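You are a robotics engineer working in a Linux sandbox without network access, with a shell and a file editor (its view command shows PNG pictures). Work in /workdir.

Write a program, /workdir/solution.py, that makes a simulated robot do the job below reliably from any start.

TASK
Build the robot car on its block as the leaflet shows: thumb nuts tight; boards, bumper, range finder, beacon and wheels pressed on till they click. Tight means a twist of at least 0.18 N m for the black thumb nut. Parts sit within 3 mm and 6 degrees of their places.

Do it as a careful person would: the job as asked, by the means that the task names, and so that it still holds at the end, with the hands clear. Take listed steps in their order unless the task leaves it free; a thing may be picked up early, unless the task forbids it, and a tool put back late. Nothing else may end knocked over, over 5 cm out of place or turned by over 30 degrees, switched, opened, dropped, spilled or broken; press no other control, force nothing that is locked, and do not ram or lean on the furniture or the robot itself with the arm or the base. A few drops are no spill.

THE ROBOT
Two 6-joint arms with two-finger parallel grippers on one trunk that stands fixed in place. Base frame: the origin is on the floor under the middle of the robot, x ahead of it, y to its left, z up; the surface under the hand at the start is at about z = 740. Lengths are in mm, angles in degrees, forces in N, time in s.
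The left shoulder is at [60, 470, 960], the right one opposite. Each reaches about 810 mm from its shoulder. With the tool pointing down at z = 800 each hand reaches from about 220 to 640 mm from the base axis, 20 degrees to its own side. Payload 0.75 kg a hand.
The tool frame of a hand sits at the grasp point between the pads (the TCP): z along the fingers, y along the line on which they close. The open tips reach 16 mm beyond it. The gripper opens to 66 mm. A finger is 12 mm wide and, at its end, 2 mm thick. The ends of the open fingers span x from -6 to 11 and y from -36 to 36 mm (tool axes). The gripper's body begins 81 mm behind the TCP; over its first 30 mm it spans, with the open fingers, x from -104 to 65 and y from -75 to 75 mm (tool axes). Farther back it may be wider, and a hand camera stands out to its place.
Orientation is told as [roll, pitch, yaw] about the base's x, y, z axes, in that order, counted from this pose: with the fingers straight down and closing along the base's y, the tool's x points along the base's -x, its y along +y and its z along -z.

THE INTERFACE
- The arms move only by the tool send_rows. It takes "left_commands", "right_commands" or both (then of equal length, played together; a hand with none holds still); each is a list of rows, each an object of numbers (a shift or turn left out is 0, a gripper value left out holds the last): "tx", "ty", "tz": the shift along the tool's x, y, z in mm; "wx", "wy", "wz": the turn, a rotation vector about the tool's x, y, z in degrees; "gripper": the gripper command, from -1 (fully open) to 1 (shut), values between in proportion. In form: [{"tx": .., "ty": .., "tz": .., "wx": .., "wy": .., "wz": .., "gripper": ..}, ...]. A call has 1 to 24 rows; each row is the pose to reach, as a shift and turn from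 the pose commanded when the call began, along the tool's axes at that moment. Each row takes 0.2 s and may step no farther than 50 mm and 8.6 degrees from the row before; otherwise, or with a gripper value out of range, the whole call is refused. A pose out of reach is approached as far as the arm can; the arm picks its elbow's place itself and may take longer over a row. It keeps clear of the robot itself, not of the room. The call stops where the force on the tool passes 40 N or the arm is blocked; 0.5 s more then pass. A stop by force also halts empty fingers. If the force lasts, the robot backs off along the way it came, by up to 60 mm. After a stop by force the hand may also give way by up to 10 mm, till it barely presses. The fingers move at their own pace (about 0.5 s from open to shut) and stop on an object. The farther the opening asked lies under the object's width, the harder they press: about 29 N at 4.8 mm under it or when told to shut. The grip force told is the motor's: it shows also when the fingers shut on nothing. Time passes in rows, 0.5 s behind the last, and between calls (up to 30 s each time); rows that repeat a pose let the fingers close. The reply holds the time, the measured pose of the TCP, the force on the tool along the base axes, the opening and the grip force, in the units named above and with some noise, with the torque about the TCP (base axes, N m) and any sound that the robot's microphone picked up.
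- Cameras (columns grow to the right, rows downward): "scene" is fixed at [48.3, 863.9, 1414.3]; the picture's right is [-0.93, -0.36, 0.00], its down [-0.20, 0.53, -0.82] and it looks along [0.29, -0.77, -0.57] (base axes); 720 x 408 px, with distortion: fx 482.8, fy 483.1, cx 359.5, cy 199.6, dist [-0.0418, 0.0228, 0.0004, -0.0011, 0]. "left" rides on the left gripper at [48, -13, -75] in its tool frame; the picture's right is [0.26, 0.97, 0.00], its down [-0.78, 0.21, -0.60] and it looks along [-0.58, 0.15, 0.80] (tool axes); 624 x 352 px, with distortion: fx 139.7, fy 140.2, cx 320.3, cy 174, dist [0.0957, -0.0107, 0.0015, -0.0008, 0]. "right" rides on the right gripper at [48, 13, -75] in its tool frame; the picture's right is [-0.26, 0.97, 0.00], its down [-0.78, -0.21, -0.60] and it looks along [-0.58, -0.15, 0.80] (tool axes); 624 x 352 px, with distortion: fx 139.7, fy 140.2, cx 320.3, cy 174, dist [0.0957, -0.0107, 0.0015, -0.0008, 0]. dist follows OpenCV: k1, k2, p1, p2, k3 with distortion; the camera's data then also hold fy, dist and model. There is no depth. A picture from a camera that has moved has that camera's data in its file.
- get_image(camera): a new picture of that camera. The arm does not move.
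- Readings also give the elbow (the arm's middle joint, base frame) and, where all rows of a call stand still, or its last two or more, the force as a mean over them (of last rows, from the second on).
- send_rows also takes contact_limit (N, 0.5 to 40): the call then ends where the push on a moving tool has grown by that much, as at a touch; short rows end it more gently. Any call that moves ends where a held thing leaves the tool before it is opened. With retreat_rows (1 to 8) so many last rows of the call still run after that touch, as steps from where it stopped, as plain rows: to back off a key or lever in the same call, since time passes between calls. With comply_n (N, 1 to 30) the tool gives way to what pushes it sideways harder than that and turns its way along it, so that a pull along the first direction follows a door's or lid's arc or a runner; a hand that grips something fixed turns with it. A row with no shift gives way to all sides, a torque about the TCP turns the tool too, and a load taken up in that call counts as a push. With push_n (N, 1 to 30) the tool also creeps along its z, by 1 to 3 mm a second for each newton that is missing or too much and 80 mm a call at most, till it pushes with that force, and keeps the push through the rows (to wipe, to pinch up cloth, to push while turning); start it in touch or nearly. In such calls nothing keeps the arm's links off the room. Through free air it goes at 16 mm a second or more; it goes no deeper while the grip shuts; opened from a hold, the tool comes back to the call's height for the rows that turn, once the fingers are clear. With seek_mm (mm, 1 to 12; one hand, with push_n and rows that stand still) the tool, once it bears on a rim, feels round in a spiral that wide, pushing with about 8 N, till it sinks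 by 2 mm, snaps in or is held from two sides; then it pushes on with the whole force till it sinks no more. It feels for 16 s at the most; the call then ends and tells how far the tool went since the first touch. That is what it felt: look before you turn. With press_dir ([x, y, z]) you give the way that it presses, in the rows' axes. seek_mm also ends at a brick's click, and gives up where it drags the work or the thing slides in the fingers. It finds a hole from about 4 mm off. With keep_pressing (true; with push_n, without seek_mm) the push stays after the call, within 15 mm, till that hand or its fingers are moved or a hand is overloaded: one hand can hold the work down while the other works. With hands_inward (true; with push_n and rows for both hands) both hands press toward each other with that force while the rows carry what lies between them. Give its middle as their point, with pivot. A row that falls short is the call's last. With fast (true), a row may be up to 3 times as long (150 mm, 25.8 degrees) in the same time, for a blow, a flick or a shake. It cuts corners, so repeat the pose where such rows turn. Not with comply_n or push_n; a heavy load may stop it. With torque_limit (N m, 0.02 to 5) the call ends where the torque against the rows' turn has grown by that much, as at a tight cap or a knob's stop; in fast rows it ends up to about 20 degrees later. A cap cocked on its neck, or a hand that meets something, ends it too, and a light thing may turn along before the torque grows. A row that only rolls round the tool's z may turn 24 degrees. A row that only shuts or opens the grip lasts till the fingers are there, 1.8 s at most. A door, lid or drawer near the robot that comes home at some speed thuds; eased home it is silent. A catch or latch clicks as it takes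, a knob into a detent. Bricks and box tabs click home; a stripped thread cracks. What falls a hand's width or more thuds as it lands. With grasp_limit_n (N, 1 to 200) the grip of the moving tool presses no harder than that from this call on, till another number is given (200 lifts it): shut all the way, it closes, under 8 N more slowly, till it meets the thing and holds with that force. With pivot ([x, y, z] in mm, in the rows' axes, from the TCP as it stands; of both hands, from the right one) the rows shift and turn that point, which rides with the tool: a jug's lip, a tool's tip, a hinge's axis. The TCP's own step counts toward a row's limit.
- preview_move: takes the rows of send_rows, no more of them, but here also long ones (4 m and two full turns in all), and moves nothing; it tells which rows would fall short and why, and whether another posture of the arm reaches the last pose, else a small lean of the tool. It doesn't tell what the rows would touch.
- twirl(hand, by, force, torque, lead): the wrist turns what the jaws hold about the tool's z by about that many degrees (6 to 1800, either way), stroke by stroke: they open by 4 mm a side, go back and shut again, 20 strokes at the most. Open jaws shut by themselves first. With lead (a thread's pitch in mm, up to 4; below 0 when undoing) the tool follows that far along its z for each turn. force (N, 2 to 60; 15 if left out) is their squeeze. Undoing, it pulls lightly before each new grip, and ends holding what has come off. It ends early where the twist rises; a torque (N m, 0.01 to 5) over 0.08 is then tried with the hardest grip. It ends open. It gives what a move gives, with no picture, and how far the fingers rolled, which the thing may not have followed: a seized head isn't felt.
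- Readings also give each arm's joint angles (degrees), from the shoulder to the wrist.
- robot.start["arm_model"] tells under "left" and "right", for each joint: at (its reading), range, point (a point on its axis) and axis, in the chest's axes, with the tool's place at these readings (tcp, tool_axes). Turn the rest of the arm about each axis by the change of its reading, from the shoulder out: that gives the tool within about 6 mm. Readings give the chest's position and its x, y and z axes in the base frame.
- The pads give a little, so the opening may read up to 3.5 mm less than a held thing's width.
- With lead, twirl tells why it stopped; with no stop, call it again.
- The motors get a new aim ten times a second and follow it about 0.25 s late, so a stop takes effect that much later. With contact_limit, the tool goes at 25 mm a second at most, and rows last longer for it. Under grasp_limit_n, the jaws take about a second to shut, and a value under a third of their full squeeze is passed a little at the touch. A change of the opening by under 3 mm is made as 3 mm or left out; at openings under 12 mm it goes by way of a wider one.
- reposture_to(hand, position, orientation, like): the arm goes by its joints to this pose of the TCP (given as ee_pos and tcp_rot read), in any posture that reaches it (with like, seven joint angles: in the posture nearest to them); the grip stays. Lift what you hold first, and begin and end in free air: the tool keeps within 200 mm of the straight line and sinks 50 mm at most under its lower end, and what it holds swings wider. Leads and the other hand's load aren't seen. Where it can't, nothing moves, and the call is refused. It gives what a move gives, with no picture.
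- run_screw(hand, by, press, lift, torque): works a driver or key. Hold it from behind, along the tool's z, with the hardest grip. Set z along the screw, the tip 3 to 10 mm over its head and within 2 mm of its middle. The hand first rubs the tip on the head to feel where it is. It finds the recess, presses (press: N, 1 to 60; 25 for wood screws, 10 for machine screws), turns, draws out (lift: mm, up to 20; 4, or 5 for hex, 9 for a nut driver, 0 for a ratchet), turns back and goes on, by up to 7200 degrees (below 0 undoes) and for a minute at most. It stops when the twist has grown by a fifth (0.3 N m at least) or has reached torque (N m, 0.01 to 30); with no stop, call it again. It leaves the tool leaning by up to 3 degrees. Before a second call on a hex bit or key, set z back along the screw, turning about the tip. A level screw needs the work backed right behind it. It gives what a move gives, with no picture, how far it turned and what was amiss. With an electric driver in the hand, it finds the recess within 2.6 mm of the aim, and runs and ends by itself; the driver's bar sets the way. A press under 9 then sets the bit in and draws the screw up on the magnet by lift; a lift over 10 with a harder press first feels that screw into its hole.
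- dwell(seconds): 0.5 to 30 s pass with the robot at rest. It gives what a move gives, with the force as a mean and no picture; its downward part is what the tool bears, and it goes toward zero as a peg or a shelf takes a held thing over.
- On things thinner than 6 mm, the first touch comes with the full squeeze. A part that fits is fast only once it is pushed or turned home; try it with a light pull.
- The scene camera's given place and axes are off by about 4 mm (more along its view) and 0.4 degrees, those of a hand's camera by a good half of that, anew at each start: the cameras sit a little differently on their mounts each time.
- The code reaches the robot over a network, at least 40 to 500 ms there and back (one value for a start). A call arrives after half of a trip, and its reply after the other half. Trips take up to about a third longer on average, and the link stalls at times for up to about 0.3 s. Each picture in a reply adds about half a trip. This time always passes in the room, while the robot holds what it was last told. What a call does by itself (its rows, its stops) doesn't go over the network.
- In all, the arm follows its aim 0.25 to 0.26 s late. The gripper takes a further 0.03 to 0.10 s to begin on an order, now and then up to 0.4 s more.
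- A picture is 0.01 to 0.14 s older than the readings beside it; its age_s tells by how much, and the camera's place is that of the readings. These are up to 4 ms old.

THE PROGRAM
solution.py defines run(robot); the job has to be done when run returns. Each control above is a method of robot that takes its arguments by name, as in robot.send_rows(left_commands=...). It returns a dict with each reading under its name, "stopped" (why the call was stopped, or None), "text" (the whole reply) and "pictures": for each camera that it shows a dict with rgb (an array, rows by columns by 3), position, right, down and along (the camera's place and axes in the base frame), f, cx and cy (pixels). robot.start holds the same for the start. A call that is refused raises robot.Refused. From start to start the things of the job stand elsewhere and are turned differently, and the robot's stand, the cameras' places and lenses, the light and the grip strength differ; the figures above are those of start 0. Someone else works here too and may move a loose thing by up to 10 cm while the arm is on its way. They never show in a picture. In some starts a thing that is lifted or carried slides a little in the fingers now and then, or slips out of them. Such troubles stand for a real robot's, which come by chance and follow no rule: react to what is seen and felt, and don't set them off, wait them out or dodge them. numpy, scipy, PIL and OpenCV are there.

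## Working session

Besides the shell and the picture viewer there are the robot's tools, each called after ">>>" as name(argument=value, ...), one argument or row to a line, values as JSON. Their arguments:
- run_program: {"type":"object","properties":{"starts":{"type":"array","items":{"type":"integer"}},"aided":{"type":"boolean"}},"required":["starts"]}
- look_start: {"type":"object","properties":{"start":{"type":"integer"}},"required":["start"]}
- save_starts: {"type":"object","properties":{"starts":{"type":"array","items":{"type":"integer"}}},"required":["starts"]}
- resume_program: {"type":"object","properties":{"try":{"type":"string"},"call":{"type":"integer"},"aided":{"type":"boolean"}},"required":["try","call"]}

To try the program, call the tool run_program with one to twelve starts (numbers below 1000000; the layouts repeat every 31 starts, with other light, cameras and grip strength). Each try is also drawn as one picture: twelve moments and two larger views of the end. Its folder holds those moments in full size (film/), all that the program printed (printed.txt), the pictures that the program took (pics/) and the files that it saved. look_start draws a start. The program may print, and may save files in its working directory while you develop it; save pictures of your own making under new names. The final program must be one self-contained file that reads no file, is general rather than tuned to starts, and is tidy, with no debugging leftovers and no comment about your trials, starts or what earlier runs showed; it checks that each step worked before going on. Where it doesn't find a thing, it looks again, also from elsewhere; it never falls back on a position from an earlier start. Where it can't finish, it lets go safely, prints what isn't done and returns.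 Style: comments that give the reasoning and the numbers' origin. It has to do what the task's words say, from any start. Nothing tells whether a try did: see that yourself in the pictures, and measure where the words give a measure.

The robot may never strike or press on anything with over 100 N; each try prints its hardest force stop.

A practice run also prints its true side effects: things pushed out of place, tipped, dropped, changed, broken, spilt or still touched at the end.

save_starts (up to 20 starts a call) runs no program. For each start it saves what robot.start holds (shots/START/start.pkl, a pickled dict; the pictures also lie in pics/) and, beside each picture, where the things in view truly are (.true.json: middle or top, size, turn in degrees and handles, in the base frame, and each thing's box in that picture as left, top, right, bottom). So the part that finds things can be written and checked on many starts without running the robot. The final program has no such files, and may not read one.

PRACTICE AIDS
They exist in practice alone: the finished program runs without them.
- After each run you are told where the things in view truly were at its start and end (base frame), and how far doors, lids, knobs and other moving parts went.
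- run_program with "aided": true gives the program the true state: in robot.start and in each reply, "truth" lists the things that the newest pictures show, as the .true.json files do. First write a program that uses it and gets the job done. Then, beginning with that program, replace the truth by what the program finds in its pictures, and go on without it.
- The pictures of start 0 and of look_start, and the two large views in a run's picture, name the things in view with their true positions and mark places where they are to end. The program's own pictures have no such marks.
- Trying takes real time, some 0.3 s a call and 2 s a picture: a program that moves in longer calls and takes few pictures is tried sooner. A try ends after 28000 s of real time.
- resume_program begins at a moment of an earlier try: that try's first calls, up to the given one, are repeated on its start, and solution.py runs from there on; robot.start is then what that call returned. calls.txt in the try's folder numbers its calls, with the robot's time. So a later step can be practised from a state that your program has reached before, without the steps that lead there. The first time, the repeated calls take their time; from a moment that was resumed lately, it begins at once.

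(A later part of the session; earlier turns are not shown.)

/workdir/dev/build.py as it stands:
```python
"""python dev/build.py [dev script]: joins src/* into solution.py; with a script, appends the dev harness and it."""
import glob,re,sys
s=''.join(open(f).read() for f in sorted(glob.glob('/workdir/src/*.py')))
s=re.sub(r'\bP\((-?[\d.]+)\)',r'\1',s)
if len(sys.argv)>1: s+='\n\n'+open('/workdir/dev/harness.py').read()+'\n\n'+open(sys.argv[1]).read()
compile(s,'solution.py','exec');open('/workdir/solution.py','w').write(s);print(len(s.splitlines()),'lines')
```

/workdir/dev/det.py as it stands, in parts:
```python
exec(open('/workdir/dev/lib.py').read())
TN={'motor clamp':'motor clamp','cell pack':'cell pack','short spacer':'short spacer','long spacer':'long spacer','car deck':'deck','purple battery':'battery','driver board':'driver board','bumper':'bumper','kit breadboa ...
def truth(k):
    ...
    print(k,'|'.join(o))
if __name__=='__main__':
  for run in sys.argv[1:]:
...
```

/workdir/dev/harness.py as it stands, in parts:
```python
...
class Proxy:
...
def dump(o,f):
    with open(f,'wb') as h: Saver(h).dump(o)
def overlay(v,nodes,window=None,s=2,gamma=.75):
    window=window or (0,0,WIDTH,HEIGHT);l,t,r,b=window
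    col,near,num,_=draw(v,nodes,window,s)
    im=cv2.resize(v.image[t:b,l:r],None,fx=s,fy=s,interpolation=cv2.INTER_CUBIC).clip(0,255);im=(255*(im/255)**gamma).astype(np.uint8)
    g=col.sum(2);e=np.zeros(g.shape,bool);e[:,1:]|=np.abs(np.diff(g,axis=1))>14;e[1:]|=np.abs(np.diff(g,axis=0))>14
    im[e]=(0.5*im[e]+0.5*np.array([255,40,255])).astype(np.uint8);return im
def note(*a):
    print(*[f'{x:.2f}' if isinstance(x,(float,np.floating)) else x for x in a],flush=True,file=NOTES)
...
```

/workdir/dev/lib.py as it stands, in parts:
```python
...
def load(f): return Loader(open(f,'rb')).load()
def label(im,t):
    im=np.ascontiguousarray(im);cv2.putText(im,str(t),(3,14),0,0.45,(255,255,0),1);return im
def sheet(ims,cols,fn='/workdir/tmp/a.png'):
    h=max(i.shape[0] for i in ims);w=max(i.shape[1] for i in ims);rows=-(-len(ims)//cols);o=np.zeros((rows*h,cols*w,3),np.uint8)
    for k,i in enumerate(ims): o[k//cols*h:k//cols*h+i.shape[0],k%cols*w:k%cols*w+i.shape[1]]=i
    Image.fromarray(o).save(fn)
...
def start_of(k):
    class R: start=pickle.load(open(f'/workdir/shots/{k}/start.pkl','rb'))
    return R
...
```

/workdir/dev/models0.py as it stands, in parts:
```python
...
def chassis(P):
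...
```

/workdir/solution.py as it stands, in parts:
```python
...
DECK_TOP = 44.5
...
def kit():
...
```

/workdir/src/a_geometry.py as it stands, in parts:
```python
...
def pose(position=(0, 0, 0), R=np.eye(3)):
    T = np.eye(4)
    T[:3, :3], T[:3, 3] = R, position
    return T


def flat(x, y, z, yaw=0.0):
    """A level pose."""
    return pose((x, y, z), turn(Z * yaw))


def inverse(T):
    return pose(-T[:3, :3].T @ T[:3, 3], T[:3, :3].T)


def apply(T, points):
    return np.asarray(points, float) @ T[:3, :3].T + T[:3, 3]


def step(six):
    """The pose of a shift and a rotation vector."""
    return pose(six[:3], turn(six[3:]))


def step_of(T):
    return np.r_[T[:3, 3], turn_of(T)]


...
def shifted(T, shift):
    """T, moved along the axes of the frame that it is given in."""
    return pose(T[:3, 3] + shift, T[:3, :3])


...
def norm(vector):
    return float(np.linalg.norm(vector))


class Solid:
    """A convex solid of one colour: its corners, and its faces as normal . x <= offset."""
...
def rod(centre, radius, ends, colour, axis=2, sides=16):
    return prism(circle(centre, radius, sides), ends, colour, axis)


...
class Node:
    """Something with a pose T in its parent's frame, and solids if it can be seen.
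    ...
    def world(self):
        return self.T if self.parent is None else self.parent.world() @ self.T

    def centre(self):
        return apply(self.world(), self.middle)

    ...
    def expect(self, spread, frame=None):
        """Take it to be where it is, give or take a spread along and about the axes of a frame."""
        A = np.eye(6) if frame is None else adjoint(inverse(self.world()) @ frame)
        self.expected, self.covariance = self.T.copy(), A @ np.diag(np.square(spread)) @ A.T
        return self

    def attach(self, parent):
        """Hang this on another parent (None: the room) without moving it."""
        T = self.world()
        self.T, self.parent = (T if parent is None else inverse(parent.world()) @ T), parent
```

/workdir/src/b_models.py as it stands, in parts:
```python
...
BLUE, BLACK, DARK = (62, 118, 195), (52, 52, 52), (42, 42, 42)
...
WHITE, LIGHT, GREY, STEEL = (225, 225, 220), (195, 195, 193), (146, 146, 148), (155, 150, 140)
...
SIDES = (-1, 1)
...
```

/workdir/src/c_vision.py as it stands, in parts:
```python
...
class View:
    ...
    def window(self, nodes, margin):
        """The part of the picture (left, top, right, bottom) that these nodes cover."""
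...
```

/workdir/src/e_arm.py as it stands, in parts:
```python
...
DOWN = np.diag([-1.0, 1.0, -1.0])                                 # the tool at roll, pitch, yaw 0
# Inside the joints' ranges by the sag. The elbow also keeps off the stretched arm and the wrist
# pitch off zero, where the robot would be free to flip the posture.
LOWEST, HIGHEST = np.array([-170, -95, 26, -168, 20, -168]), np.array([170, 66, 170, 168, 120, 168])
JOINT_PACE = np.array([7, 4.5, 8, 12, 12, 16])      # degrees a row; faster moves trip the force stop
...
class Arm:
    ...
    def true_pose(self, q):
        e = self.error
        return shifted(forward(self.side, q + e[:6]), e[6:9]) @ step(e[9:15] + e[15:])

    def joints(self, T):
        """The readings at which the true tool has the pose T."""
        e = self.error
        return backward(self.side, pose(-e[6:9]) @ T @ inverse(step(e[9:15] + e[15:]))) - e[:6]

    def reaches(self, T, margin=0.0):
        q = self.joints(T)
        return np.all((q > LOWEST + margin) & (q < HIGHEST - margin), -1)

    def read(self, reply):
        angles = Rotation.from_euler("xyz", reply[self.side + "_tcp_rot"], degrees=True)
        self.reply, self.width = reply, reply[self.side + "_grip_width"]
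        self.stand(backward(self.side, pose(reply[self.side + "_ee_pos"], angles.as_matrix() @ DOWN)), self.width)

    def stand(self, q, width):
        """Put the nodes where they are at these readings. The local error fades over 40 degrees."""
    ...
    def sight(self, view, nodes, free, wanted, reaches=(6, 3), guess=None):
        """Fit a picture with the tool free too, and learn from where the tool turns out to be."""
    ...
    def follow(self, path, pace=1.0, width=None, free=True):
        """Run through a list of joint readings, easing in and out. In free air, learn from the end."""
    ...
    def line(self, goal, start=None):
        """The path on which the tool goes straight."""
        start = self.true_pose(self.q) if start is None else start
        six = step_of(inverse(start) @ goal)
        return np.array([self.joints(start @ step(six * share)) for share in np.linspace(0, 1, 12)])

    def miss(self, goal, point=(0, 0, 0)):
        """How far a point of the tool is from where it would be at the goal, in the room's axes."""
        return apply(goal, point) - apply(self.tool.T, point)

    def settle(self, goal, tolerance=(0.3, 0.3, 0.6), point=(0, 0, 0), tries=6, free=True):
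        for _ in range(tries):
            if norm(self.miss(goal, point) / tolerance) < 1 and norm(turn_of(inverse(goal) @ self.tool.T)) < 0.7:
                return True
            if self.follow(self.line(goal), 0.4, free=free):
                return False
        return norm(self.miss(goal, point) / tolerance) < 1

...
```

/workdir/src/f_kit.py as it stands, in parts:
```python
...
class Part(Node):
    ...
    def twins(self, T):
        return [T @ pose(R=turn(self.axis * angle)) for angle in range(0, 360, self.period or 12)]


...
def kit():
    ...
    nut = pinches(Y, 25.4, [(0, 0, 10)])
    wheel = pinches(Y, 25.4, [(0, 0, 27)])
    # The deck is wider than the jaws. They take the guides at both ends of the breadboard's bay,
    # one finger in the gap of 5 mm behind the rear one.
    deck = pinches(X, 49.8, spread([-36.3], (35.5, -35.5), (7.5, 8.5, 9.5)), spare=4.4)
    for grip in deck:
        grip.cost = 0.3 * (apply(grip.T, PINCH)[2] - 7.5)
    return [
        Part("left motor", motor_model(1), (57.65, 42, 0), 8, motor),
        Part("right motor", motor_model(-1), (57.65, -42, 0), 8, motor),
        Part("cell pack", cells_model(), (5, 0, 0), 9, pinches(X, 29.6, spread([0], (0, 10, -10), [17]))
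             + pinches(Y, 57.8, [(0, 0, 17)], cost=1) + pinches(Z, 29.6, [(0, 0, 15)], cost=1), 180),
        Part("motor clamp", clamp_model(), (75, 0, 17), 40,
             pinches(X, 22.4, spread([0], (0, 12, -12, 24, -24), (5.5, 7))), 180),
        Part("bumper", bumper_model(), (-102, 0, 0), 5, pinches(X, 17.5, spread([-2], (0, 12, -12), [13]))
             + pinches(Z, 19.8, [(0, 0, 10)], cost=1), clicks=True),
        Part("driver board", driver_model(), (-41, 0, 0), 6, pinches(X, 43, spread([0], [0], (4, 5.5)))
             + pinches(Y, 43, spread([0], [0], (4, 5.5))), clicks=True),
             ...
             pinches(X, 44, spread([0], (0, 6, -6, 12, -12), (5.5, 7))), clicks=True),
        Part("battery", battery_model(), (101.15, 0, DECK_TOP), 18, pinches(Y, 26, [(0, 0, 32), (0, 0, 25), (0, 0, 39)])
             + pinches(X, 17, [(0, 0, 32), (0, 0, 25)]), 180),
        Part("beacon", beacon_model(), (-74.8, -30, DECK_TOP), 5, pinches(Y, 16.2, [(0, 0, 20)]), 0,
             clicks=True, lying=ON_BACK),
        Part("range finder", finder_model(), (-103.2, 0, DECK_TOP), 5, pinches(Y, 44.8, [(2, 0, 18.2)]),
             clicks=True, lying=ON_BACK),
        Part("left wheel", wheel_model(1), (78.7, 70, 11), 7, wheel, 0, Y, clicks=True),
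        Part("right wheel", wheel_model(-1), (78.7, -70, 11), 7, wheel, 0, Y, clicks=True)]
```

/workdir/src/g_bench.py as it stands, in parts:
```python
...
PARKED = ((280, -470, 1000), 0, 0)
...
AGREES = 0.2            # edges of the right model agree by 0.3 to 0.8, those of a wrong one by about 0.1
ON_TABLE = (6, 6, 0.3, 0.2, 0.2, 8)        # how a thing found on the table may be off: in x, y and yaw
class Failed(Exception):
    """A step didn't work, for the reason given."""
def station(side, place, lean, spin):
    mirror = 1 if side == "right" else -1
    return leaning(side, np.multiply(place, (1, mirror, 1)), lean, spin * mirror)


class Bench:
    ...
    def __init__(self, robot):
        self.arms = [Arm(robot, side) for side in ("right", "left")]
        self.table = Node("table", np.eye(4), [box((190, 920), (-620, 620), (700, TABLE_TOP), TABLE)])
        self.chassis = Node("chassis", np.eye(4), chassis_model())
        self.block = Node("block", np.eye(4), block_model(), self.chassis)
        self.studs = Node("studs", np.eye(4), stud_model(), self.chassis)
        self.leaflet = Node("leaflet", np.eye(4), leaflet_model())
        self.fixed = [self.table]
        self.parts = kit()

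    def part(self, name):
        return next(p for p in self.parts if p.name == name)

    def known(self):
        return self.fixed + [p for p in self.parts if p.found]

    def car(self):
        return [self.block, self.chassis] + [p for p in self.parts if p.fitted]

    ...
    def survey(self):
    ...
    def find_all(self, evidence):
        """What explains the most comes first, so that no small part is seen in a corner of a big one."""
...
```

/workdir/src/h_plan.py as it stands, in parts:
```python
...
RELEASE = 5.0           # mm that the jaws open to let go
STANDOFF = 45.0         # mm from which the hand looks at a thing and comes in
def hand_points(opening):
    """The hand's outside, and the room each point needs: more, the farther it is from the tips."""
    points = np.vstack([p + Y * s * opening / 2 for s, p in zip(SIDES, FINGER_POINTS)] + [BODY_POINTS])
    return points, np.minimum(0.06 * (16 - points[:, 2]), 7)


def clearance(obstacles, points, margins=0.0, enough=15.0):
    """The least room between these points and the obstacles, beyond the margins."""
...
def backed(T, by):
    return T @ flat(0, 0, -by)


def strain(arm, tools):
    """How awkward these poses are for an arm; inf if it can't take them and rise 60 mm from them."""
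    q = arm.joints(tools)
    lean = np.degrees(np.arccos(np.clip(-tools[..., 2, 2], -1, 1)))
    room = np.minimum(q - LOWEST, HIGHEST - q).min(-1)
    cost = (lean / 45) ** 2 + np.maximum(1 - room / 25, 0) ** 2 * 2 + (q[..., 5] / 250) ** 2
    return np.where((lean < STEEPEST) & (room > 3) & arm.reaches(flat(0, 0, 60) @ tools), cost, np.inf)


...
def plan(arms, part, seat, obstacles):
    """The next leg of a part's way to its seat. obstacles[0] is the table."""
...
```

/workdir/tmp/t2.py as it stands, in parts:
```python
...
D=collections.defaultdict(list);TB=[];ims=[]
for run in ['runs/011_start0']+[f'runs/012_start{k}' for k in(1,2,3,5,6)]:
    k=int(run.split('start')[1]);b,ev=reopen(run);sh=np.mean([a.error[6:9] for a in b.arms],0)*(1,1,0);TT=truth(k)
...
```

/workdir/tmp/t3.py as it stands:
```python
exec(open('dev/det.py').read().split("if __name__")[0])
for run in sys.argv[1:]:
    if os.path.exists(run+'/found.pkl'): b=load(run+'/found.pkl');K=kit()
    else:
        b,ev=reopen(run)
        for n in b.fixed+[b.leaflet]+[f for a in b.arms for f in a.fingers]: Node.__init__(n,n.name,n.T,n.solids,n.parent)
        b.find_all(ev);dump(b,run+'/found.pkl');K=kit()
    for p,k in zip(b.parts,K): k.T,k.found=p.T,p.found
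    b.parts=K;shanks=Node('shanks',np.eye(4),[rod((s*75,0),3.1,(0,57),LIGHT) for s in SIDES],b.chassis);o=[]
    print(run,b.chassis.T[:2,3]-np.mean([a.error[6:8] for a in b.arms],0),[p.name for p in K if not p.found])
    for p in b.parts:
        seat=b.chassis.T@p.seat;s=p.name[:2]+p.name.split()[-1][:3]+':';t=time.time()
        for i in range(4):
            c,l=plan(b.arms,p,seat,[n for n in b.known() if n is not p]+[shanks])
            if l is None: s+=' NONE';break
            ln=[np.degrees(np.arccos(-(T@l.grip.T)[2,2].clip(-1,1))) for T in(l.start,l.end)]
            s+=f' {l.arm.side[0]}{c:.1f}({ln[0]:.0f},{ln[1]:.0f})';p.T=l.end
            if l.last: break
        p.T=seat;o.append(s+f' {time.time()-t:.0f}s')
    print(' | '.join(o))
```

```bash
cd /workdir && cat > tmp/t4.py <<'E'
exec(open('dev/det.py').read().split("if __name__")[0])
def opened(run):
    b=load(run+'/found.pkl');K=kit()
    for p,k in zip(b.parts,K): k.T,k.found=p.T,p.found
    b.parts=K;b.fixed.append(Node('shanks',np.eye(4),[rod((s*75,0),3.1,(0,57),LIGHT) for s in SIDES],b.chassis));return b
def why(b,name,end=True):
    p=b.part(name)
    for q in b.parts[:b.parts.index(p)]: q.T=b.chassis.T@q.seat
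    obs=[n for n in b.known() if n is not p];ghost=Node('ghost',np.eye(4),p.solids)
    for a in b.arms:
        rows=[]
        for T in p.twins(b.chassis.T@p.seat if end else p.T):
            tools=T@np.array([g.T for g in p.grips]);c=strain(a,tools);ghost.T=T
            for k in np.nonzero(np.isfinite(c))[0]:
                g=p.grips[k];pts,m=hand_points(min(g.opening,g.width+RELEASE) if end else g.opening)
                sw=np.vstack([apply(backed(tools[k],by),pts) for by in (0,20,STANDOFF)])
                r=[(clearance([o],sw,np.tile(m,3),4.),o.name) for o in obs]+[(clearance([ghost],sw,0,4.),'own')]
                rows.append((min(r),np.degrees(np.arccos(-tools[k][2,2])),tools[k][2,0]>0,apply(g.T,PINCH),c[k]))
        rows.sort(key=lambda r:-r[0][0]);print(' ',name,'end' if end else 'start',a.side,len(rows),' '.join(f'[{r[0][0]:.1f} {r[0][1]} lean{r[1]:.0f} up{int(r[2])} {r[3].round()}]' for r in rows[:3]))
if __name__=='__main__':
  for run,names in(('011_start0',('right motor','right wheel')),('012_start2',('beacon',)),('012_start3',('motor clamp',)),('012_start5',('left motor',)),('012_start6',('right motor','motor clamp','bumper','short spacer','deck','battery','right wheel'))):
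    print(run)
    for n in names:
        why(opened('runs/'+run),n,False);why(opened('runs/'+run),n)
E
python tmp/t4.py; python - <<'E'
import json,glob
for k in range(16):
    o={}
    for f in glob.glob(f'/workdir/shots/{k}/pics/*.true.json'):
        for t in json.load(open(f))['things']: o[t['name'],tuple(t['centre'])]=t
    print(k,[(n[0][:9],[int(x) for x in n[1][:2]],int(t['yaw'])) for n,t in o.items() if any(w in n[0] for w in('chassis','motor','wheel')) and 'clamp' not in n[0]])
E
```

```text
011_start0
  right motor start right 5 [3.1 right wheel lean42 up0 [ 9.  0. 16.]] [-0.1 right wheel lean42 up0 [ 4.  0. 14.]] [-0.8 right wheel lean42 up1 [ 9.  0. 16.]]
  right motor start left 0 
  right motor end right 0 
  right motor end left 0 
  right wheel start right 652 [4.0 battery lean60 up0 [ 0.  0. 27.]] [4.0 battery lean54 up0 [ 0.  0. 27.]] [4.0 battery lean48 up0 [ 0.  0. 27.]]
  right wheel start left 0 
  right wheel end right 114 [-3.1 controller board lean42 up0 [ 0.  0. 27.]] [-4.8 controller board lean42 up0 [ 0.  0. 27.]] [-5.3 controller board lean36 up1 [ 0.  0. 27.]]
  right wheel end left 0 
012_start2
  beacon start right 12 [-1.8 right wheel lean42 up1 [ 0.  0. 20.]] [-1.8 right wheel lean42 up1 [ 0.  0. 20.]] [-3.6 table lean42 up1 [ 0.  0. 20.]]
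  beacon start left 0 
  beacon end right 304 [2.6 own lean24 up0 [ 0.  0. 20.]] [2.6 own lean24 up0 [ 0.  0. 20.]] [2.6 own lean12 up1 [ 0.  0. 20.]]
  beacon end left 460 [2.6 own lean24 up0 [ 0.  0. 20.]] [2.6 own lean12 up1 [ 0.  0. 20.]] [2.6 own lean18 up1 [ 0.  0. 20.]]
012_start3
  motor clamp start right 0 
  motor clamp start left 380 [4.0 battery lean6 up0 [0. 0. 7.]] [4.0 battery lean0 up0 [0. 0. 7.]] [4.0 battery lean6 up1 [0. 0. 7.]]
  motor clamp end right 0 
  motor clamp end left 0 
012_start5
  left motor start right 0 
  left motor start left 6 [-4.5 chassis lean42 up0 [ 4.  0. 14.]] [-6.3 chassis lean42 up1 [ 9.  0. 16.]] [-7.4 chassis lean48 up1 [ 9.  0. 16.]]
  left motor end right 0 
  left motor end left 31 [2.5 own lean42 up0 [ 4.  0. 14.]] [2.5 own lean36 up0 [ 4.  0. 14.]] [2.5 own lean30 up0 [ 4.  0. 14.]]
012_start6
  right motor start right 0 
  right motor start left 0 
  right motor end right 0 
  right motor end left 0 
  motor clamp start right 0 
  motor clamp start left 452 [4.0 battery lean12 up0 [0. 0. 7.]] [4.0 battery lean6 up0 [0. 0. 7.]] [4.0 battery lean0 up1 [0. 0. 7.]]
  motor clamp end right 0 
  motor clamp end left 0 
  bumper start right 0 
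  bumper start left 7 [-8.1 left motor lean42 up1 [-2. 12. 13.]] [-8.7 left motor lean42 up0 [-2. 12. 13.]] [-8.8 cell pack lean48 up0 [-2. 12. 13.]]
  bumper end right 39 [2.4 own lean24 up1 [ -2. -12.  13.]] [2.4 own lean24 up0 [ -2. -12.  13.]] [2.2 own lean36 up1 [-2.  0. 13.]]
  bumper end left 68 [2.4 own lean24 up0 [-2. 12. 13.]] [2.4 own lean24 up1 [-2. 12. 13.]] [2.4 own lean18 up1 [-2. 12. 13.]]
  short spacer start right 222 [4.0 battery lean18 up1 [0. 0. 8.]] [4.0 battery lean18 up1 [0. 0. 8.]] [4.0 battery lean12 up1 [0. 0. 8.]]
  short spacer start left 40 [-7.4 bumper lean36 up1 [0. 0. 8.]] [-7.4 bumper lean36 up1 [0. 0. 7.]] [-7.8 block lean36 up0 [0. 0. 8.]]
  short spacer end right 0 
  short spacer end left 44 [-0.1 motor clamp lean48 up0 [0. 0. 8.]] [-0.1 motor clamp lean48 up0 [0. 0. 8.]] [-0.1 motor clamp lean42 up1 [0. 0. 8.]]
  deck start right 246 [1.6 own lean0 up0 [-36.  36.   8.]] [1.6 own lean6 up0 [-36.  36.  10.]] [1.6 own lean0 up1 [-36.  36.   8.]]
  deck start left 0 
  deck end right 27 [0.3 own lean36 up1 [-36. -36.  10.]] [0.0 own lean42 up1 [-36. -36.  10.]] [-0.1 own lean42 up0 [-36. -36.   9.]]
  deck end left 90 [1.3 own lean12 up0 [-36.  36.  10.]] [1.2 own lean12 up1 [-36.  36.  10.]] [1.1 own lean18 up1 [-36.  36.  10.]]
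  battery start right 0 
  battery start left 218 [4.0 beacon lean0 up1 [ 0.  0. 32.]] [4.0 beacon lean6 up1 [ 0.  0. 32.]] [4.0 beacon lean12 up1 [ 0.  0. 32.]]
  battery end right 0 
  battery end left 0 
  right wheel start right 103 [4.0 battery lean60 up0 [ 0.  0. 27.]] [4.0 battery lean54 up0 [ 0.  0. 27.]] [4.0 battery lean48 up0 [ 0.  0. 27.]]
  right wheel start left 0 
  right wheel end right 0 
  right wheel end left 0 
0 [('drive mot', [639, 153], 177), ('drive mot', [642, -96], 15), ('kit wheel', [622, 246], 86), ('kit wheel', [579, -195], 79)]
1 [('drive mot', [597, 78], 173), ('drive mot', [595, -166], -10), ('kit wheel', [592, 182], 107), ('kit wheel', [595, -281], 76)]
2 [('drive mot', [552, 239], -161), ('drive mot', [504, -138], -9), ('kit wheel', [697, 245], 67), ('kit wheel', [596, -137], 88)]
3 [('drive mot', [505, 70], -155), ('drive mot', [557, -218], 9), ('kit wheel', [658, 139], 77), ('kit wheel', [603, -292], 123)]
4 [('drive mot', [550, 125], -154), ('drive mot', [599, -192], -1), ('kit wheel', [487, 55], 90), ('kit wheel', [691, -242], 91)]
5 [('drive mot', [632, 171], -161), ('drive mot', [590, -53], 5), ('kit wheel', [621, 249], 86), ('kit wheel', [544, -186], 114)]
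6 [('drive mot', [662, 201], -172), ('drive mot', [607, -59], -3), ('kit wheel', [615, 270], 101), ('kit wheel', [703, -163], 93)]
7 [('drive mot', [588, 119], -169), ('drive mot', [609, -175], 32), ('kit wheel', [522, 177], 89), ('kit wheel', [588, -266], 95)]
8 [('drive mot', [587, 201], -177), ('drive mot', [577, -52], 6), ('kit wheel', [559, 288], 109), ('kit wheel', [578, -202], 102)]
9 [('drive mot', [598, 165], 142), ('drive mot', [589, -86], -2), ('kit wheel', [566, 264], 128), ('kit wheel', [494, -80], 64)]
10 [('drive mot', [598, 105], -176), ('drive mot', [581, -185], 3), ('kit wheel', [494, 71], 56), ('kit wheel', [615, -251], 89)]
11 [('drive mot', [631, 76], 174), ('drive mot', [568, -180], 5), ('kit wheel', [616, 145], 121), ('kit wheel', [597, -243], 81)]
12 [('drive mot', [579, 55], -165), ('drive mot', [630, -149], 20), ('kit wheel', [629, 166], 93), ('kit wheel', [601, -254], 86)]
13 [('drive mot', [513, 59], 178), ('drive mot', [578, -150], -15), ('kit wheel', [540, 153], 95), ('kit wheel', [598, -254], 85)]
14 [('drive mot', [479, 241], -165), ('drive mot', [593, -70], 14), ('kit wheel', [593, 286], 92), ('kit wheel', [583, -152], 105)]
15 [('drive mot', [595, 194], -157), ('drive mot', [563, -42], 2), ('kit wheel', [499, 317], 75), ('kit wheel', [596, -154], 86)]
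```

```bash
cd /workdir && python - <<'E'
exec(open('dev/lib.py').read())
ims=[]
for k in range(16):
    p=start_of(k).start['pictures']['scene'];rgb=p['rgb'].astype(float)
    m=((rgb[...,2]>1.75*rgb[...,0])&(rgb[...,2]>1.2*rgb[...,1])&(rgb[...,2]>60)).astype(np.uint8)
    m=cv2.morphologyEx(m,cv2.MORPH_CLOSE,np.ones((5,5)));n,lab,st,_=cv2.connectedComponentsWithStats(m)
    i=1+st[1:,4].argmax();v,u=np.nonzero(lab==i)
    K=np.array([[p['f'],0,p['cx']],[0,p['fy'],p['cy']],[0,0,1]])
    n=cv2.undistortPoints(np.c_[u,v].astype(np.float32)[:,None],K,np.array(p['dist']))[:,0]
    R=np.array([p['right'],p['down'],p['along']]).T;r=np.c_[n,np.ones(len(n))]@R.T;c=np.array(p['position']);P_=c+r*((783-c[2])/r[:,2:])
    lo,hi=np.percentile(P_,0.5,0),np.percentile(P_,99.5,0)
    print(k,((lo+hi)/2)[:2].round(),(hi-lo)[:2].round(),c.round())
E
python -c "
import pickle;s=pickle.load(open('/workdir/shots/0/start.pkl','rb'));print([(j['at'],j['range']) for j in s['arm_model']['left']['joints']] if 'joints' in s['arm_model']['left'] else s['arm_model']['left'])"
```

```text
0 [510.  52.] [215. 112.] [  48.  864. 1414.]
1 [513. -49.] [220. 109.] [ 239.  519. 1574.]
2 [507.  58.] [217. 112.] [ 244. -613. 1542.]
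3 [518. -37.] [226. 115.] [ 115. -850. 1405.]
4 [510. -55.] [217. 110.] [ 285.  620. 1664.]
5 [564.  57.] [120. 109.] [-190. -922. 2275.]
6 [551.  49.] [218. 110.] [ 160. -634. 1487.]
7 [503. -48.] [217. 111.] [  101. -1187.  1624.]
8 [510.  60.] [215. 110.] [ -71. -826. 1719.]
9 [512.  60.] [206. 108.] [-128. -772. 2331.]
10 [514. -59.] [219. 112.] [  89. -890. 1390.]
11 [505. -43.] [217. 110.] [ 196. -733. 1640.]
12 [508. -57.] [219. 109.] [ 173. -709. 1588.]
13 [511. -40.] [219. 110.] [  88. -719. 1623.]
14 [512.  46.] [219. 112.] [ 178. -782. 1380.]
15 [535.  51.] [164. 109.] [ 165. -576. 1733.]
{'at': [41.33, 9.95, 0.0, 81.02, 0.13, 89.95, 41.07], 'range': [[-175.0, 175.0], [-104.0, 70.0], [0.0, 0.0], [2.0, 178.0], [-175.0, 175.0], [-105.0, 126.0], [-175.0, 175.0]], 'point': [[60.0, 470.0, -48.1], [60.0, 470.0, 0.0], [60.0, 470.0, 0.0], [143.0, 397.0, 285.2], [293.1, 265.0, 281.8], [368.2, 199.0, 280.1], [366.8, 199.9, 175.4]], 'axis': [[0.0, 0.0, -1.0], [0.6604, 0.751, 0.0], [0.0, 0.0, 0.0], [0.6604, 0.751, 0.0], [-0.7509, 0.6603, 0.0169], [0.6603, 0.751, -0.0022], [0.0135, -0.0089, 0.9999]], 'slides': [False, False, False, False, False, False, False], 'tcp': [365.6, 200.7, 80.4], 'tool_axes': [[-0.9999, 0.0036, 0.0127], [0.0037, 1.0, 0.0088], [-0.0127, 0.0089, -0.9999]]}
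```

```bash
cd /workdir && python - <<'E'
import re
def sub(f,a,b,n=1):
    s=open(f).read();assert a in s,(f,a);open(f,'w').write(s.replace(a,b,n))
sub('src/e_arm.py','''# Inside the joints' ranges by the sag. The elbow also keeps off the stretched arm and the wrist
# pitch off zero, where the robot would be free to flip the posture.
LOWEST, HIGHEST = np.array([-170, -95, 26, -168, 20, -168]), np.array([170, 66, 170, 168, 120, 168])''',
'''# Just inside the joints' ranges. The elbow also keeps off the stretched arm and the wrist pitch off
# zero, where the robot would be free to flip the posture.
LOWEST, HIGHEST = np.array([-170, -95, 24, -168, 20, -168]), np.array([170, 69.5, 170, 168, 120, 168])''')
sub('src/h_plan.py','(room > 3) & arm.reaches(flat(0, 0, 60) @ tools)','(room > 1.2) & arm.reaches(flat(0, 0, 45) @ tools)')
sub('src/h_plan.py','np.maximum(1 - room / 25, 0) ** 2 * 2','np.maximum(1 - room / 25, 0) ** 2 + 4 / (np.abs(room) + 1)')
sub('src/g_bench.py','''        self.fixed = [self.table]
''','''        self.fixed = [self.table]
        self.unseen = [Node("shanks", np.eye(4), [rod((s * 75, 0), 3.1, (0, 44), LIGHT) for s in SIDES], self.chassis)]
''')
E
cat > src/i_move.py <<'E'


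# ----------------------------------------------------------------------------------------------
# Handling: taking a part up, carrying it and letting it go.
# ----------------------------------------------------------------------------------------------

ROOM = 20.0             # mm kept from everything on a long move; the joints trail by up to half of it
IN_GRIP = (1.5, 0.5, 1.5, 1.5, 4, 1.5)     # how a part may sit off in the jaws: it can pivot about y


class Handler(Bench):

    def obstacles(self, but=None):
        return [node for node in self.known() + self.unseen if node is not but]

    def use(self, arm):
        """Make room for this arm."""
        for other in self.arms:
            if other is not arm and norm(other.tool.T[:3, 3] - station(other.side, *PARKED)[:3, 3]) > 60:
                self.travel(other, station(other.side, *PARKED))

    def travel(self, arm, goal, width=None):
        """Go to a pose by the lowest arc that keeps clear; the shoulder lifts it in the middle."""
        points = hand_points(max(arm.width, width or 0))[0][::2]
        if arm.held:
            points = np.vstack([points, apply(arm.held.T, np.vstack([arm.held.corners, arm.held.skin[0]]))])
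        obstacles, t = self.obstacles(arm.held), np.linspace(0, 1, 25)
        best = (-np.inf, None)
        for lift in (0, 2, 4, 7, 10, 14, 20, 28):
            wait = min(lift / 30, 0.2)
            path = arm.q + np.outer(np.clip((t - wait) / (1 - 2 * wait), 0, 1), arm.joints(goal) - arm.q)
            path[:, 1] -= lift * np.minimum(1, np.minimum(t, 1 - t) / 0.3)
            swept = np.array([apply(arm.true_pose(q), points) for q in path])
            room = np.array([clearance(obstacles, p, 0.0, ROOM) for p in swept])
            near_ends = [room[k] - 2 + 0.15 * np.linalg.norm(swept[:, 0] - swept[k, 0], axis=1) for k in (0, -1)]
            best = max(best, ((room - np.minimum(ROOM, np.minimum(*near_ends))).min(), path), key=lambda b: b[0] - 0)
            if best[0] >= 0:
                break
        note("travel", arm.side, lift, best[0]) if best[0] < 0 else None
        self.check(arm, arm.follow(best[1], width=width))

    def check(self, arm, stopped):
        if stopped:
            raise Failed(f"the {arm.side} arm was stopped ({stopped})")

    def go(self, arm, goal, pace=0.4, free=True):
        self.check(arm, arm.follow(arm.line(goal), pace, free=free))

    def inspect(self, arm, part, reaches=(6, 3)):
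        """Take a picture and fit the tool and this part to it. Returns how well the part agrees."""
        view = arm.view()
        nodes = [node for node in self.known() if node is not part] + [part] + arm.fingers
        wanted = [node for node in self.car() + [self.studs] if node is not part] + [part]
        before, was = arm.tool.T, part.T
        agreement = arm.sight(view, nodes, [part], wanted, reaches)
        debug(self, arm, view, nodes, part, agreement, before, was)
        return agreement[part][0]

    def pick(self, part, leg):
        arm, grip = leg.arm, leg.grip
        hold = inverse(part.world()) @ leg.start @ grip.T
        self.use(arm)
        self.travel(arm, backed(part.T @ hold, STANDOFF), grip.opening)
        part.expect(ON_TABLE, pose(part.centre()))
        if self.inspect(arm, part, (12, 6, 3)) < AGREES:
            raise Failed(f"the {part.name} isn't where it was")
        self.go(arm, backed(part.T @ hold, 16))
        part.expect((1.5, 1.5, 0.3, 0.2, 0.2, 2), pose(part.centre()))
        self.inspect(arm, part)
        arm.settle(backed(part.T @ hold, 16), (1, 1, 3), PINCH, 3)
        arm.settle(part.T @ hold, (1.2, 1.2, 1.0), PINCH, 4)
        note("gripping", part.name, arm.miss(part.T @ hold, PINCH))
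        arm.grip(0)
        note("width", arm.width, grip.width)
        if abs(arm.width + 1.7 - grip.width) > 4:
            raise Failed(f"the jaws didn't get the {part.name}")
        # The jaws have centred it and turned it square to themselves.
        six = step_of(inverse(arm.tool.T) @ part.T @ hold) * (1, 0, 1, 0, 1, 0)
        part.T, part.parent, arm.held = step(six) @ inverse(hold), arm.tool, part
        self.go(arm, shifted(arm.tool.T, Z * 22))
        self.watch(arm, (8, 5, 3))

    def watch(self, arm, reaches=(5, 3), share=1.0):
        """See how the held part sits in the jaws."""
        arm.held.expect(np.multiply(IN_GRIP, share), arm.tool.T @ pose(PINCH))
        if self.inspect(arm, arm.held, reaches) < AGREES:
            raise Failed(f"the {arm.held.name} has slipped")

    def holding(self, arm, T):
        """The tool's pose at which the held part has the pose T."""
        return T @ inverse(arm.held.T)

    def let_go(self, arm, opening, parent=None):
        part, arm.held = arm.held, None
        part.attach(parent)
        arm.grip(opening)
        self.go(arm, backed(arm.tool.T, STANDOFF))

    def set_down(self, part, leg):
        arm = leg.arm
        self.travel(arm, self.holding(arm, shifted(leg.end, Z * 20)))
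        self.watch(arm)
        self.go(arm, self.holding(arm, shifted(leg.end, -Z * 1.5)), 0.25, free=False)
        self.let_go(arm, leg.grip.opening)
        part.raised = 0.0
        part.T = leg.end
        part.expect(ON_TABLE, pose(part.centre()))
        self.inspect(arm, part, (8, 5, 3))
E
cat > src/j_build.py <<'E'


# ----------------------------------------------------------------------------------------------
# Building.
# ----------------------------------------------------------------------------------------------

class Builder(Handler):

    def seat(self, part):
        """What goes on the deck goes where the deck really is."""
        deck = self.part("deck")
        on_deck = deck.fitted and part is not deck and part.seat[2, 3] == DECK_TOP
        return (deck.world() @ inverse(deck.seat) if on_deck else self.chassis.T) @ part.seat

    def fetch(self, part):
        """Get the part into a hand that can put it in; returns that leg."""
        for _ in range(4):
            cost, leg = plan(self.arms, part, self.seat(part), self.obstacles(part))
            if leg is None:
                raise Failed(f"no grip on the {part.name} has room")
            note("leg", part.name, leg.arm.side, cost, leg.last, "lean", [round(np.degrees(np.arccos(-(T @ leg.grip.T)[2, 2].clip(-1, 1)))) for T in (leg.start, leg.end)], apply(leg.grip.T, PINCH))
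            self.pick(part, leg)
            if leg.last:
                return leg
            self.set_down(part, leg)
        raise Failed(f"the {part.name} couldn't be handed on")

    def insert(self, part, leg):
        arm, seat = leg.arm, leg.end

        def above(height):
            return self.holding(arm, shifted(seat, Z * height))

        def off():
            return step_of(inverse(seat) @ part.world())

        self.travel(arm, above(part.entry + 16))
        self.watch(arm)
        for attempt in range(6):
            self.go(arm, above(part.entry + 3))
            self.watch(arm, share=0.3)
            arm.settle(above(part.entry + 2.5), (0.5, 0.5, 1.5), part.T[:3, 3], 6)
            note("hover", off())
            self.go(arm, above(max(part.entry - 8, -2)), 0.1, free=False)
            note("lowered", off())
            if off()[2] < part.entry - 2:
                break
        else:
            raise Failed(f"the {part.name} doesn't go in")
        if part.entry > 6:
            self.go(arm, above(-2), 0.2, free=False)
        note("seated", off())

    def verify(self, arm, part):
        part.expect((1.5, 1.5, 1.5, 2, 2, 2), pose(part.centre()))
        agreement = self.inspect(arm, part)
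        note("placed", part.name, agreement, step_of(inverse(self.seat(part)) @ part.world()))
        part.fitted = True
E
cat >> dev/harness.py <<'E'
SHOW=[0]
def debug(b,arm,view,nodes,part,agreement,before,was):
    n=getattr(arm.robot,'n',0);f=lambda v:'['+' '.join(f'{x:.1f}' for x in v)+']'
    ref=max((x for x in agreement if x is not part),key=lambda x:agreement[x][1])
    note(f'  #{n} see {agreement[part][0]:.2f}/{agreement[part][1]} {ref.name[:5]} {agreement[ref][0]:.2f} tool',f(step_of(inverse(before)@arm.tool.T)),'part',f(step_of(pose(-part.middle)@inverse(was)@part.T@pose(part.middle))))
    l,t,r,bb=view.window([part],45)
    if r-l>8 and bb-t>8: cv2.imwrite(f'ov{n:04d}.jpg',overlay(view,nodes,(l,t,r,bb),3 if r-l<170 else 2)[...,::-1])
def state(b):
    nodes=[b.table,b.chassis,b.block,b.studs,b.leaflet]+b.parts;nm=lambda n:None if n is None else n.name if n.name!='tool' else [a.side for a in b.arms if a.tool is n][0]
    plain=lambda o:{k:v for k,v in vars(o).items() if k in('T','found','fitted','raised','error','covariance','lag','lag_covariance','q','aim','width','balance','blur','told_mount','reply','clicked')}
    S=dict(nodes={n.name:(plain(n),nm(n.parent)) for n in nodes},fixed=[n.name for n in b.fixed],unseen=[(n.name,n.T,[s.corners for s in n.solids]) for n in b.unseen[1:]],arms=[(plain(a),a.camera.T,nm(a.held)) for a in b.arms])
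    for a in S['arms']: a[0]['reply']={k:v for k,v in a[0]['reply'].items() if k not in('pictures',)}
    return S
def restore(b,S):
    nodes={n.name:n for n in [b.table,b.chassis,b.block,b.studs,b.leaflet]+b.parts};nodes.update({a.side:a.tool for a in b.arms});nodes[None]=None
    for k,(d,p) in S['nodes'].items(): vars(nodes[k]).update(d);nodes[k].parent=nodes[p]
    b.fixed=[nodes[k] for k in S['fixed']];b.unseen+=[Node(n,T,[Solid(c,DARK) for c in cs]) for n,T,cs in S['unseen']]
    for a,(d,C,h) in zip(b.arms,S['arms']): vars(a).update(d);a.camera.T=C;a.held=nodes[h];q=a.q;a.q=None;a.stand(q,a.width)
def checkpoint(b,what='',extra=None):
    n=b.arms[0].robot.n;S=state(b);S['extra']=extra;pickle.dump(S,open(f'cp{n}.pkl','wb'));note('== checkpoint',n,what)
def resumed(robot,run,n):
    import glob
    S=pickle.load(open(glob.glob(f'/workdir/runs/{run}*/cp{n}.pkl')[0],'rb'))
    robot=Proxy(robot,n);robot.start=pickle.load(open('/workdir/shots/0/start.pkl','rb'));b=Builder(robot);restore(b,S);b.extra=S['extra'];return b
def truth_of(b,name):
    r=max((a.reply for a in b.arms),key=lambda r:r.get('time',0));t=r.get('truth') or []
    return [(x['centre'],x['yaw'],x.get('tilt')) for x in (t['things'] if isinstance(t,dict) else t) if name in x['name']]
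E
cat > tmp/x4.py <<'E'
def run(robot):
    robot=Proxy(robot);b=Builder(robot)
    b.find_all(b.survey());note([p.name for p in b.parts if not p.found]);checkpoint(b,'found')
    for part in b.parts[:4]:
        leg=b.fetch(part);b.insert(part,leg);b.let_go(leg.arm,leg.grip.width+RELEASE,b.chassis);b.verify(leg.arm,part);checkpoint(b,part.name)
E
python dev/build.py tmp/x4.py;  python tmp/t3.py runs/011_start0 runs/012_start{1,2,3,5} 2>&1 | grep -o -E "^runs\S*|\S+ NONE|(lemot|rimot|mocla|lewhe|riwhe):[^|]*" | tr '\n' ' '
```

```text
1672 lines
runs/011_start0 lemot: l6.8(24,24) 0s  rimot: r13.6(36,36) l7.7(42,42) 0s  mocla: l7.7(42,42) 0s  lewhe: l4.2(18,18) 0s  riwhe: NONE 3s runs/012_start1 lemot: l10.3(54,54) 0s  rimot: r4.8(24,24) 0s  mocla: l12.2(6,6) r8.5(42,42) 3s  lewhe: NONE 3s  riwhe: r4.4(6,18) 1s runs/012_start2 lemot: l4.4(24,24) 0s  rimot: r11.4(12,12) l7.6(42,42) 0s  mocla: l7.6(42,42) 0s  bebea: NONE lewhe: l5.2(30,18) 0s  riwhe: NONE 2s runs/012_start3 lemot: l12.5(12,12) r8.0(48,48) 1s  rimot: r4.6(18,18) 0s  mocla: l12.3(6,6) r8.9(42,42) 2s  lewhe: NONE 3s  riwhe: r4.3(18,18) 0s runs/012_start5 lemot: l7.6(30,30) 0s  rimot: r14.1(36,36) l7.8(48,48) 1s  mocla: l8.1(42,42) 0s  lewhe: l4.7(18,18) 1s  riwhe: NONE 2s 
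```

>>> run_program(
  starts=[0],
)

```text
start 0: the program crashed; ended at 209 s after 80 calls; force stops 0; side effects: kc motor1 is still touched; picture: runs/013_start0/film.png
truly, at the start (base frame, mm): drive motor middle [639.0, 153.0, 751.0], turned 177.0 degrees; drive motor middle [642.0, -96.0, 751.0], turned 15.0 degrees; motor clamp middle [462.0, 391.0, 749.0], turned 33.0 degrees; cell pack middle [495.0, 210.0, 755.0], turned -124.0 degrees; short spacer middle [257.0, 252.0, 746.0], turned 70.0 degrees; long spacer middle [313.0, 29.0, 760.0], turned 120.0 degrees; car deck middle [513.0, -357.0, 771.0], turned -94.0 degrees; purple battery middle [457.0, 310.0, 763.0], turned -150.0 degrees; kit wheel middle [622.0, 246.0, 773.0], turned 86.0 degrees; kit wheel middle [579.0, -195.0, 773.0], turned 79.0 degrees; driver board middle [492.0, 471.0, 755.0], turned -84.0 degrees; bumper middle [604.0, 332.0, 750.0], turned 68.0 degrees; black thumb nut middle [251.0, -74.0, 747.0], turned -42.0 degrees; black thumb nut middle [498.0, -39.0, 747.0], turned 72.0 degrees; kit breadboard middle [478.0, -126.0, 745.0], turned -87.0 degrees; controller board middle [468.0, -232.0, 750.0], turned -30.0 degrees
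truly, at the end (base frame, mm): drive motor middle [570.0, 96.0, 795.0], turned 145.0 degrees; drive motor middle [636.0, -100.0, 753.0], turned -147.0 degrees; motor clamp middle [462.0, 391.0, 749.0], turned 33.0 degrees; cell pack middle [495.0, 210.0, 755.0], turned -124.0 degrees; short spacer middle [257.0, 252.0, 746.0], turned 70.0 degrees; long spacer middle [313.0, 29.0, 760.0], turned 120.0 degrees; car deck middle [513.0, -357.0, 771.0], turned -94.0 degrees; purple battery middle [457.0, 310.0, 763.0], turned -150.0 degrees; kit wheel middle [622.0, 246.0, 773.0], turned 86.0 degrees; kit wheel middle [579.0, -195.0, 773.0], turned 79.0 degrees; driver board middle [492.0, 471.0, 755.0], turned -84.0 degrees; bumper middle [604.0, 332.0, 750.0], turned 68.0 degrees; black thumb nut middle [251.0, -74.0, 747.0], turned -42.0 degrees; kit breadboard middle [478.0, -126.0, 745.0], turned -87.0 degrees; controller board middle [468.0, -232.0, 750.0], turned -30.0 degrees; range finder middle [261.0, -158.0, 749.0], turned 88.0 degrees
Traceback (most recent call last):
  File "solution.py", line 1672, in run
    leg=b.fetch(part);b.insert(part,leg);b.let_go(leg.arm,leg.grip.width+RELEASE,b.chassis);b.verify(leg.arm,part);checkpoint(b,part.name)
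  File "solution.py", line 1565, in fetch
    self.pick(part, leg)
    ~~~~~~~~~^^^^^^^^^^^
  File "solution.py", line 1516, in pick
    self.watch(arm, (8, 5, 3))
    ~~~~~~~~~~^^^^^^^^^^^^^^^^
  File "solution.py", line 1522, in watch
    raise Failed(f"the {arm.held.name} has slipped")
<run_path>.Failed: the right motor has slipped
```

```bash
cd /workdir/runs/013_start0 && sed -n '/checkpoint/,$p' notes.txt; ls ov*; python - <<'E'
exec(open('/workdir/dev/lib.py').read())
def ovs(run,ns=None,cols=4,size=300):
    fs=sorted(glob.glob(run+'/ov*.jpg'));fs=[f for f in fs if ns is None or int(f[-8:-4]) in ns];ims=[]
    for f in fs:
        im=np.array(Image.open(f));k=size/max(im.shape[:2]);ims.append(label(cv2.resize(im,None,fx=k,fy=k,interpolation=cv2.INTER_AREA),f[-8:-4]))
    sheet(ims,cols)
ovs('.')
E
cat >> /workdir/dev/lib.py <<'E'
def ovs(run,ns=None,cols=4,size=300):
    run=glob.glob(f'/workdir/runs/{run}*')[0];fs=sorted(glob.glob(run+'/ov*.jpg'));fs=[f for f in fs if ns is None or int(f[-8:-4]) in ns];ims=[]
    for f in fs:
        im=np.array(Image.open(f));k=size/max(im.shape[:2]);ims.append(label(cv2.resize(im,None,fx=k,fy=k,interpolation=cv2.INTER_AREA),f[-8:-4]))
    sheet(ims,cols)
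E
cat > /workdir/dev/ov.py <<'E'
"python dev/ov.py RUN size cols n n n..."
exec(open('/workdir/dev/lib.py').read())
ovs(sys.argv[1],[int(x) for x in sys.argv[4:]] or None,int(sys.argv[3]),int(sys.argv[2]))
E
```

```text
== checkpoint 47 found
leg left motor left 6.74 True lean [24, 24] [ 4.  0. 14.]
  #49 see 0.35/163 chass 0.26 tool [0.1 -0.9 0.4 -0.2 -0.0 0.0] part [-0.0 -0.3 -0.0 -0.0 0.0 -0.6]
  #51 see 0.28/215 chass 0.21 tool [-0.2 -0.0 0.0 -0.1 -0.0 -0.0] part [0.2 -0.3 -0.0 -0.0 0.0 0.2]
gripping left motor [ 0.39 -0.45  1.85]
width 17.20 18.20
  #58 see 0.27/239 chass 0.21 tool [0.4 -0.1 0.1 -0.0 -0.0 0.0] part [0.2 0.1 -0.1 -0.2 -0.7 0.2]
  #60 see 0.24/238 chass 0.33 tool [-0.2 0.2 -0.3 0.0 0.0 -0.0] part [-0.6 -0.1 0.5 0.1 0.4 0.1]
  #62 see 0.24/239 chass 0.29 tool [-0.0 0.2 0.0 0.0 0.0 -0.0] part [-0.0 -0.0 0.0 0.0 -0.1 0.0]
hover [-0.31 -0.07 10.11  0.02 -0.03 -0.1 ]
lowered [ 0.13 -0.49  0.57  0.02 -0.11 -0.19]
seated [ 0.49 -0.67  0.46  0.01 -0.21 -0.29]
  #67 see 0.39/142 chass 0.30 tool [0.2 -0.1 -0.0 0.0 0.0 0.0] part [-0.4 0.8 0.0 -0.4 0.3 -0.0]
placed left motor 0.39 [ 0.01  0.11  0.5  -0.34  0.11 -0.3 ]
== checkpoint 67 left motor
leg right motor right 13.41 False lean [36, 36] [ 4.  0. 14.]
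  #71 see 0.23/141 chass 0.26 tool [0.4 0.1 -0.1 -0.1 0.2 -0.0] part [-0.1 0.9 -0.1 -0.0 0.0 1.2]
  #73 see 0.21/159 chass 0.28 tool [0.0 -0.1 -0.2 -0.1 -0.0 -0.1] part [0.3 -0.1 -0.0 0.0 0.0 -1.0]
gripping right motor [ 0.54 -0.28  0.86]
width 17.20 18.20
  #80 see 0.10/182 chass 0.27 tool [-0.1 0.1 -0.2 -0.0 -0.0 -0.0] part [0.2 0.1 -0.2 -0.2 1.2 0.4]
ov0049.jpg
ov0051.jpg
ov0058.jpg
ov0060.jpg
ov0062.jpg
ov0067.jpg
ov0071.jpg
ov0073.jpg
ov0080.jpg
```

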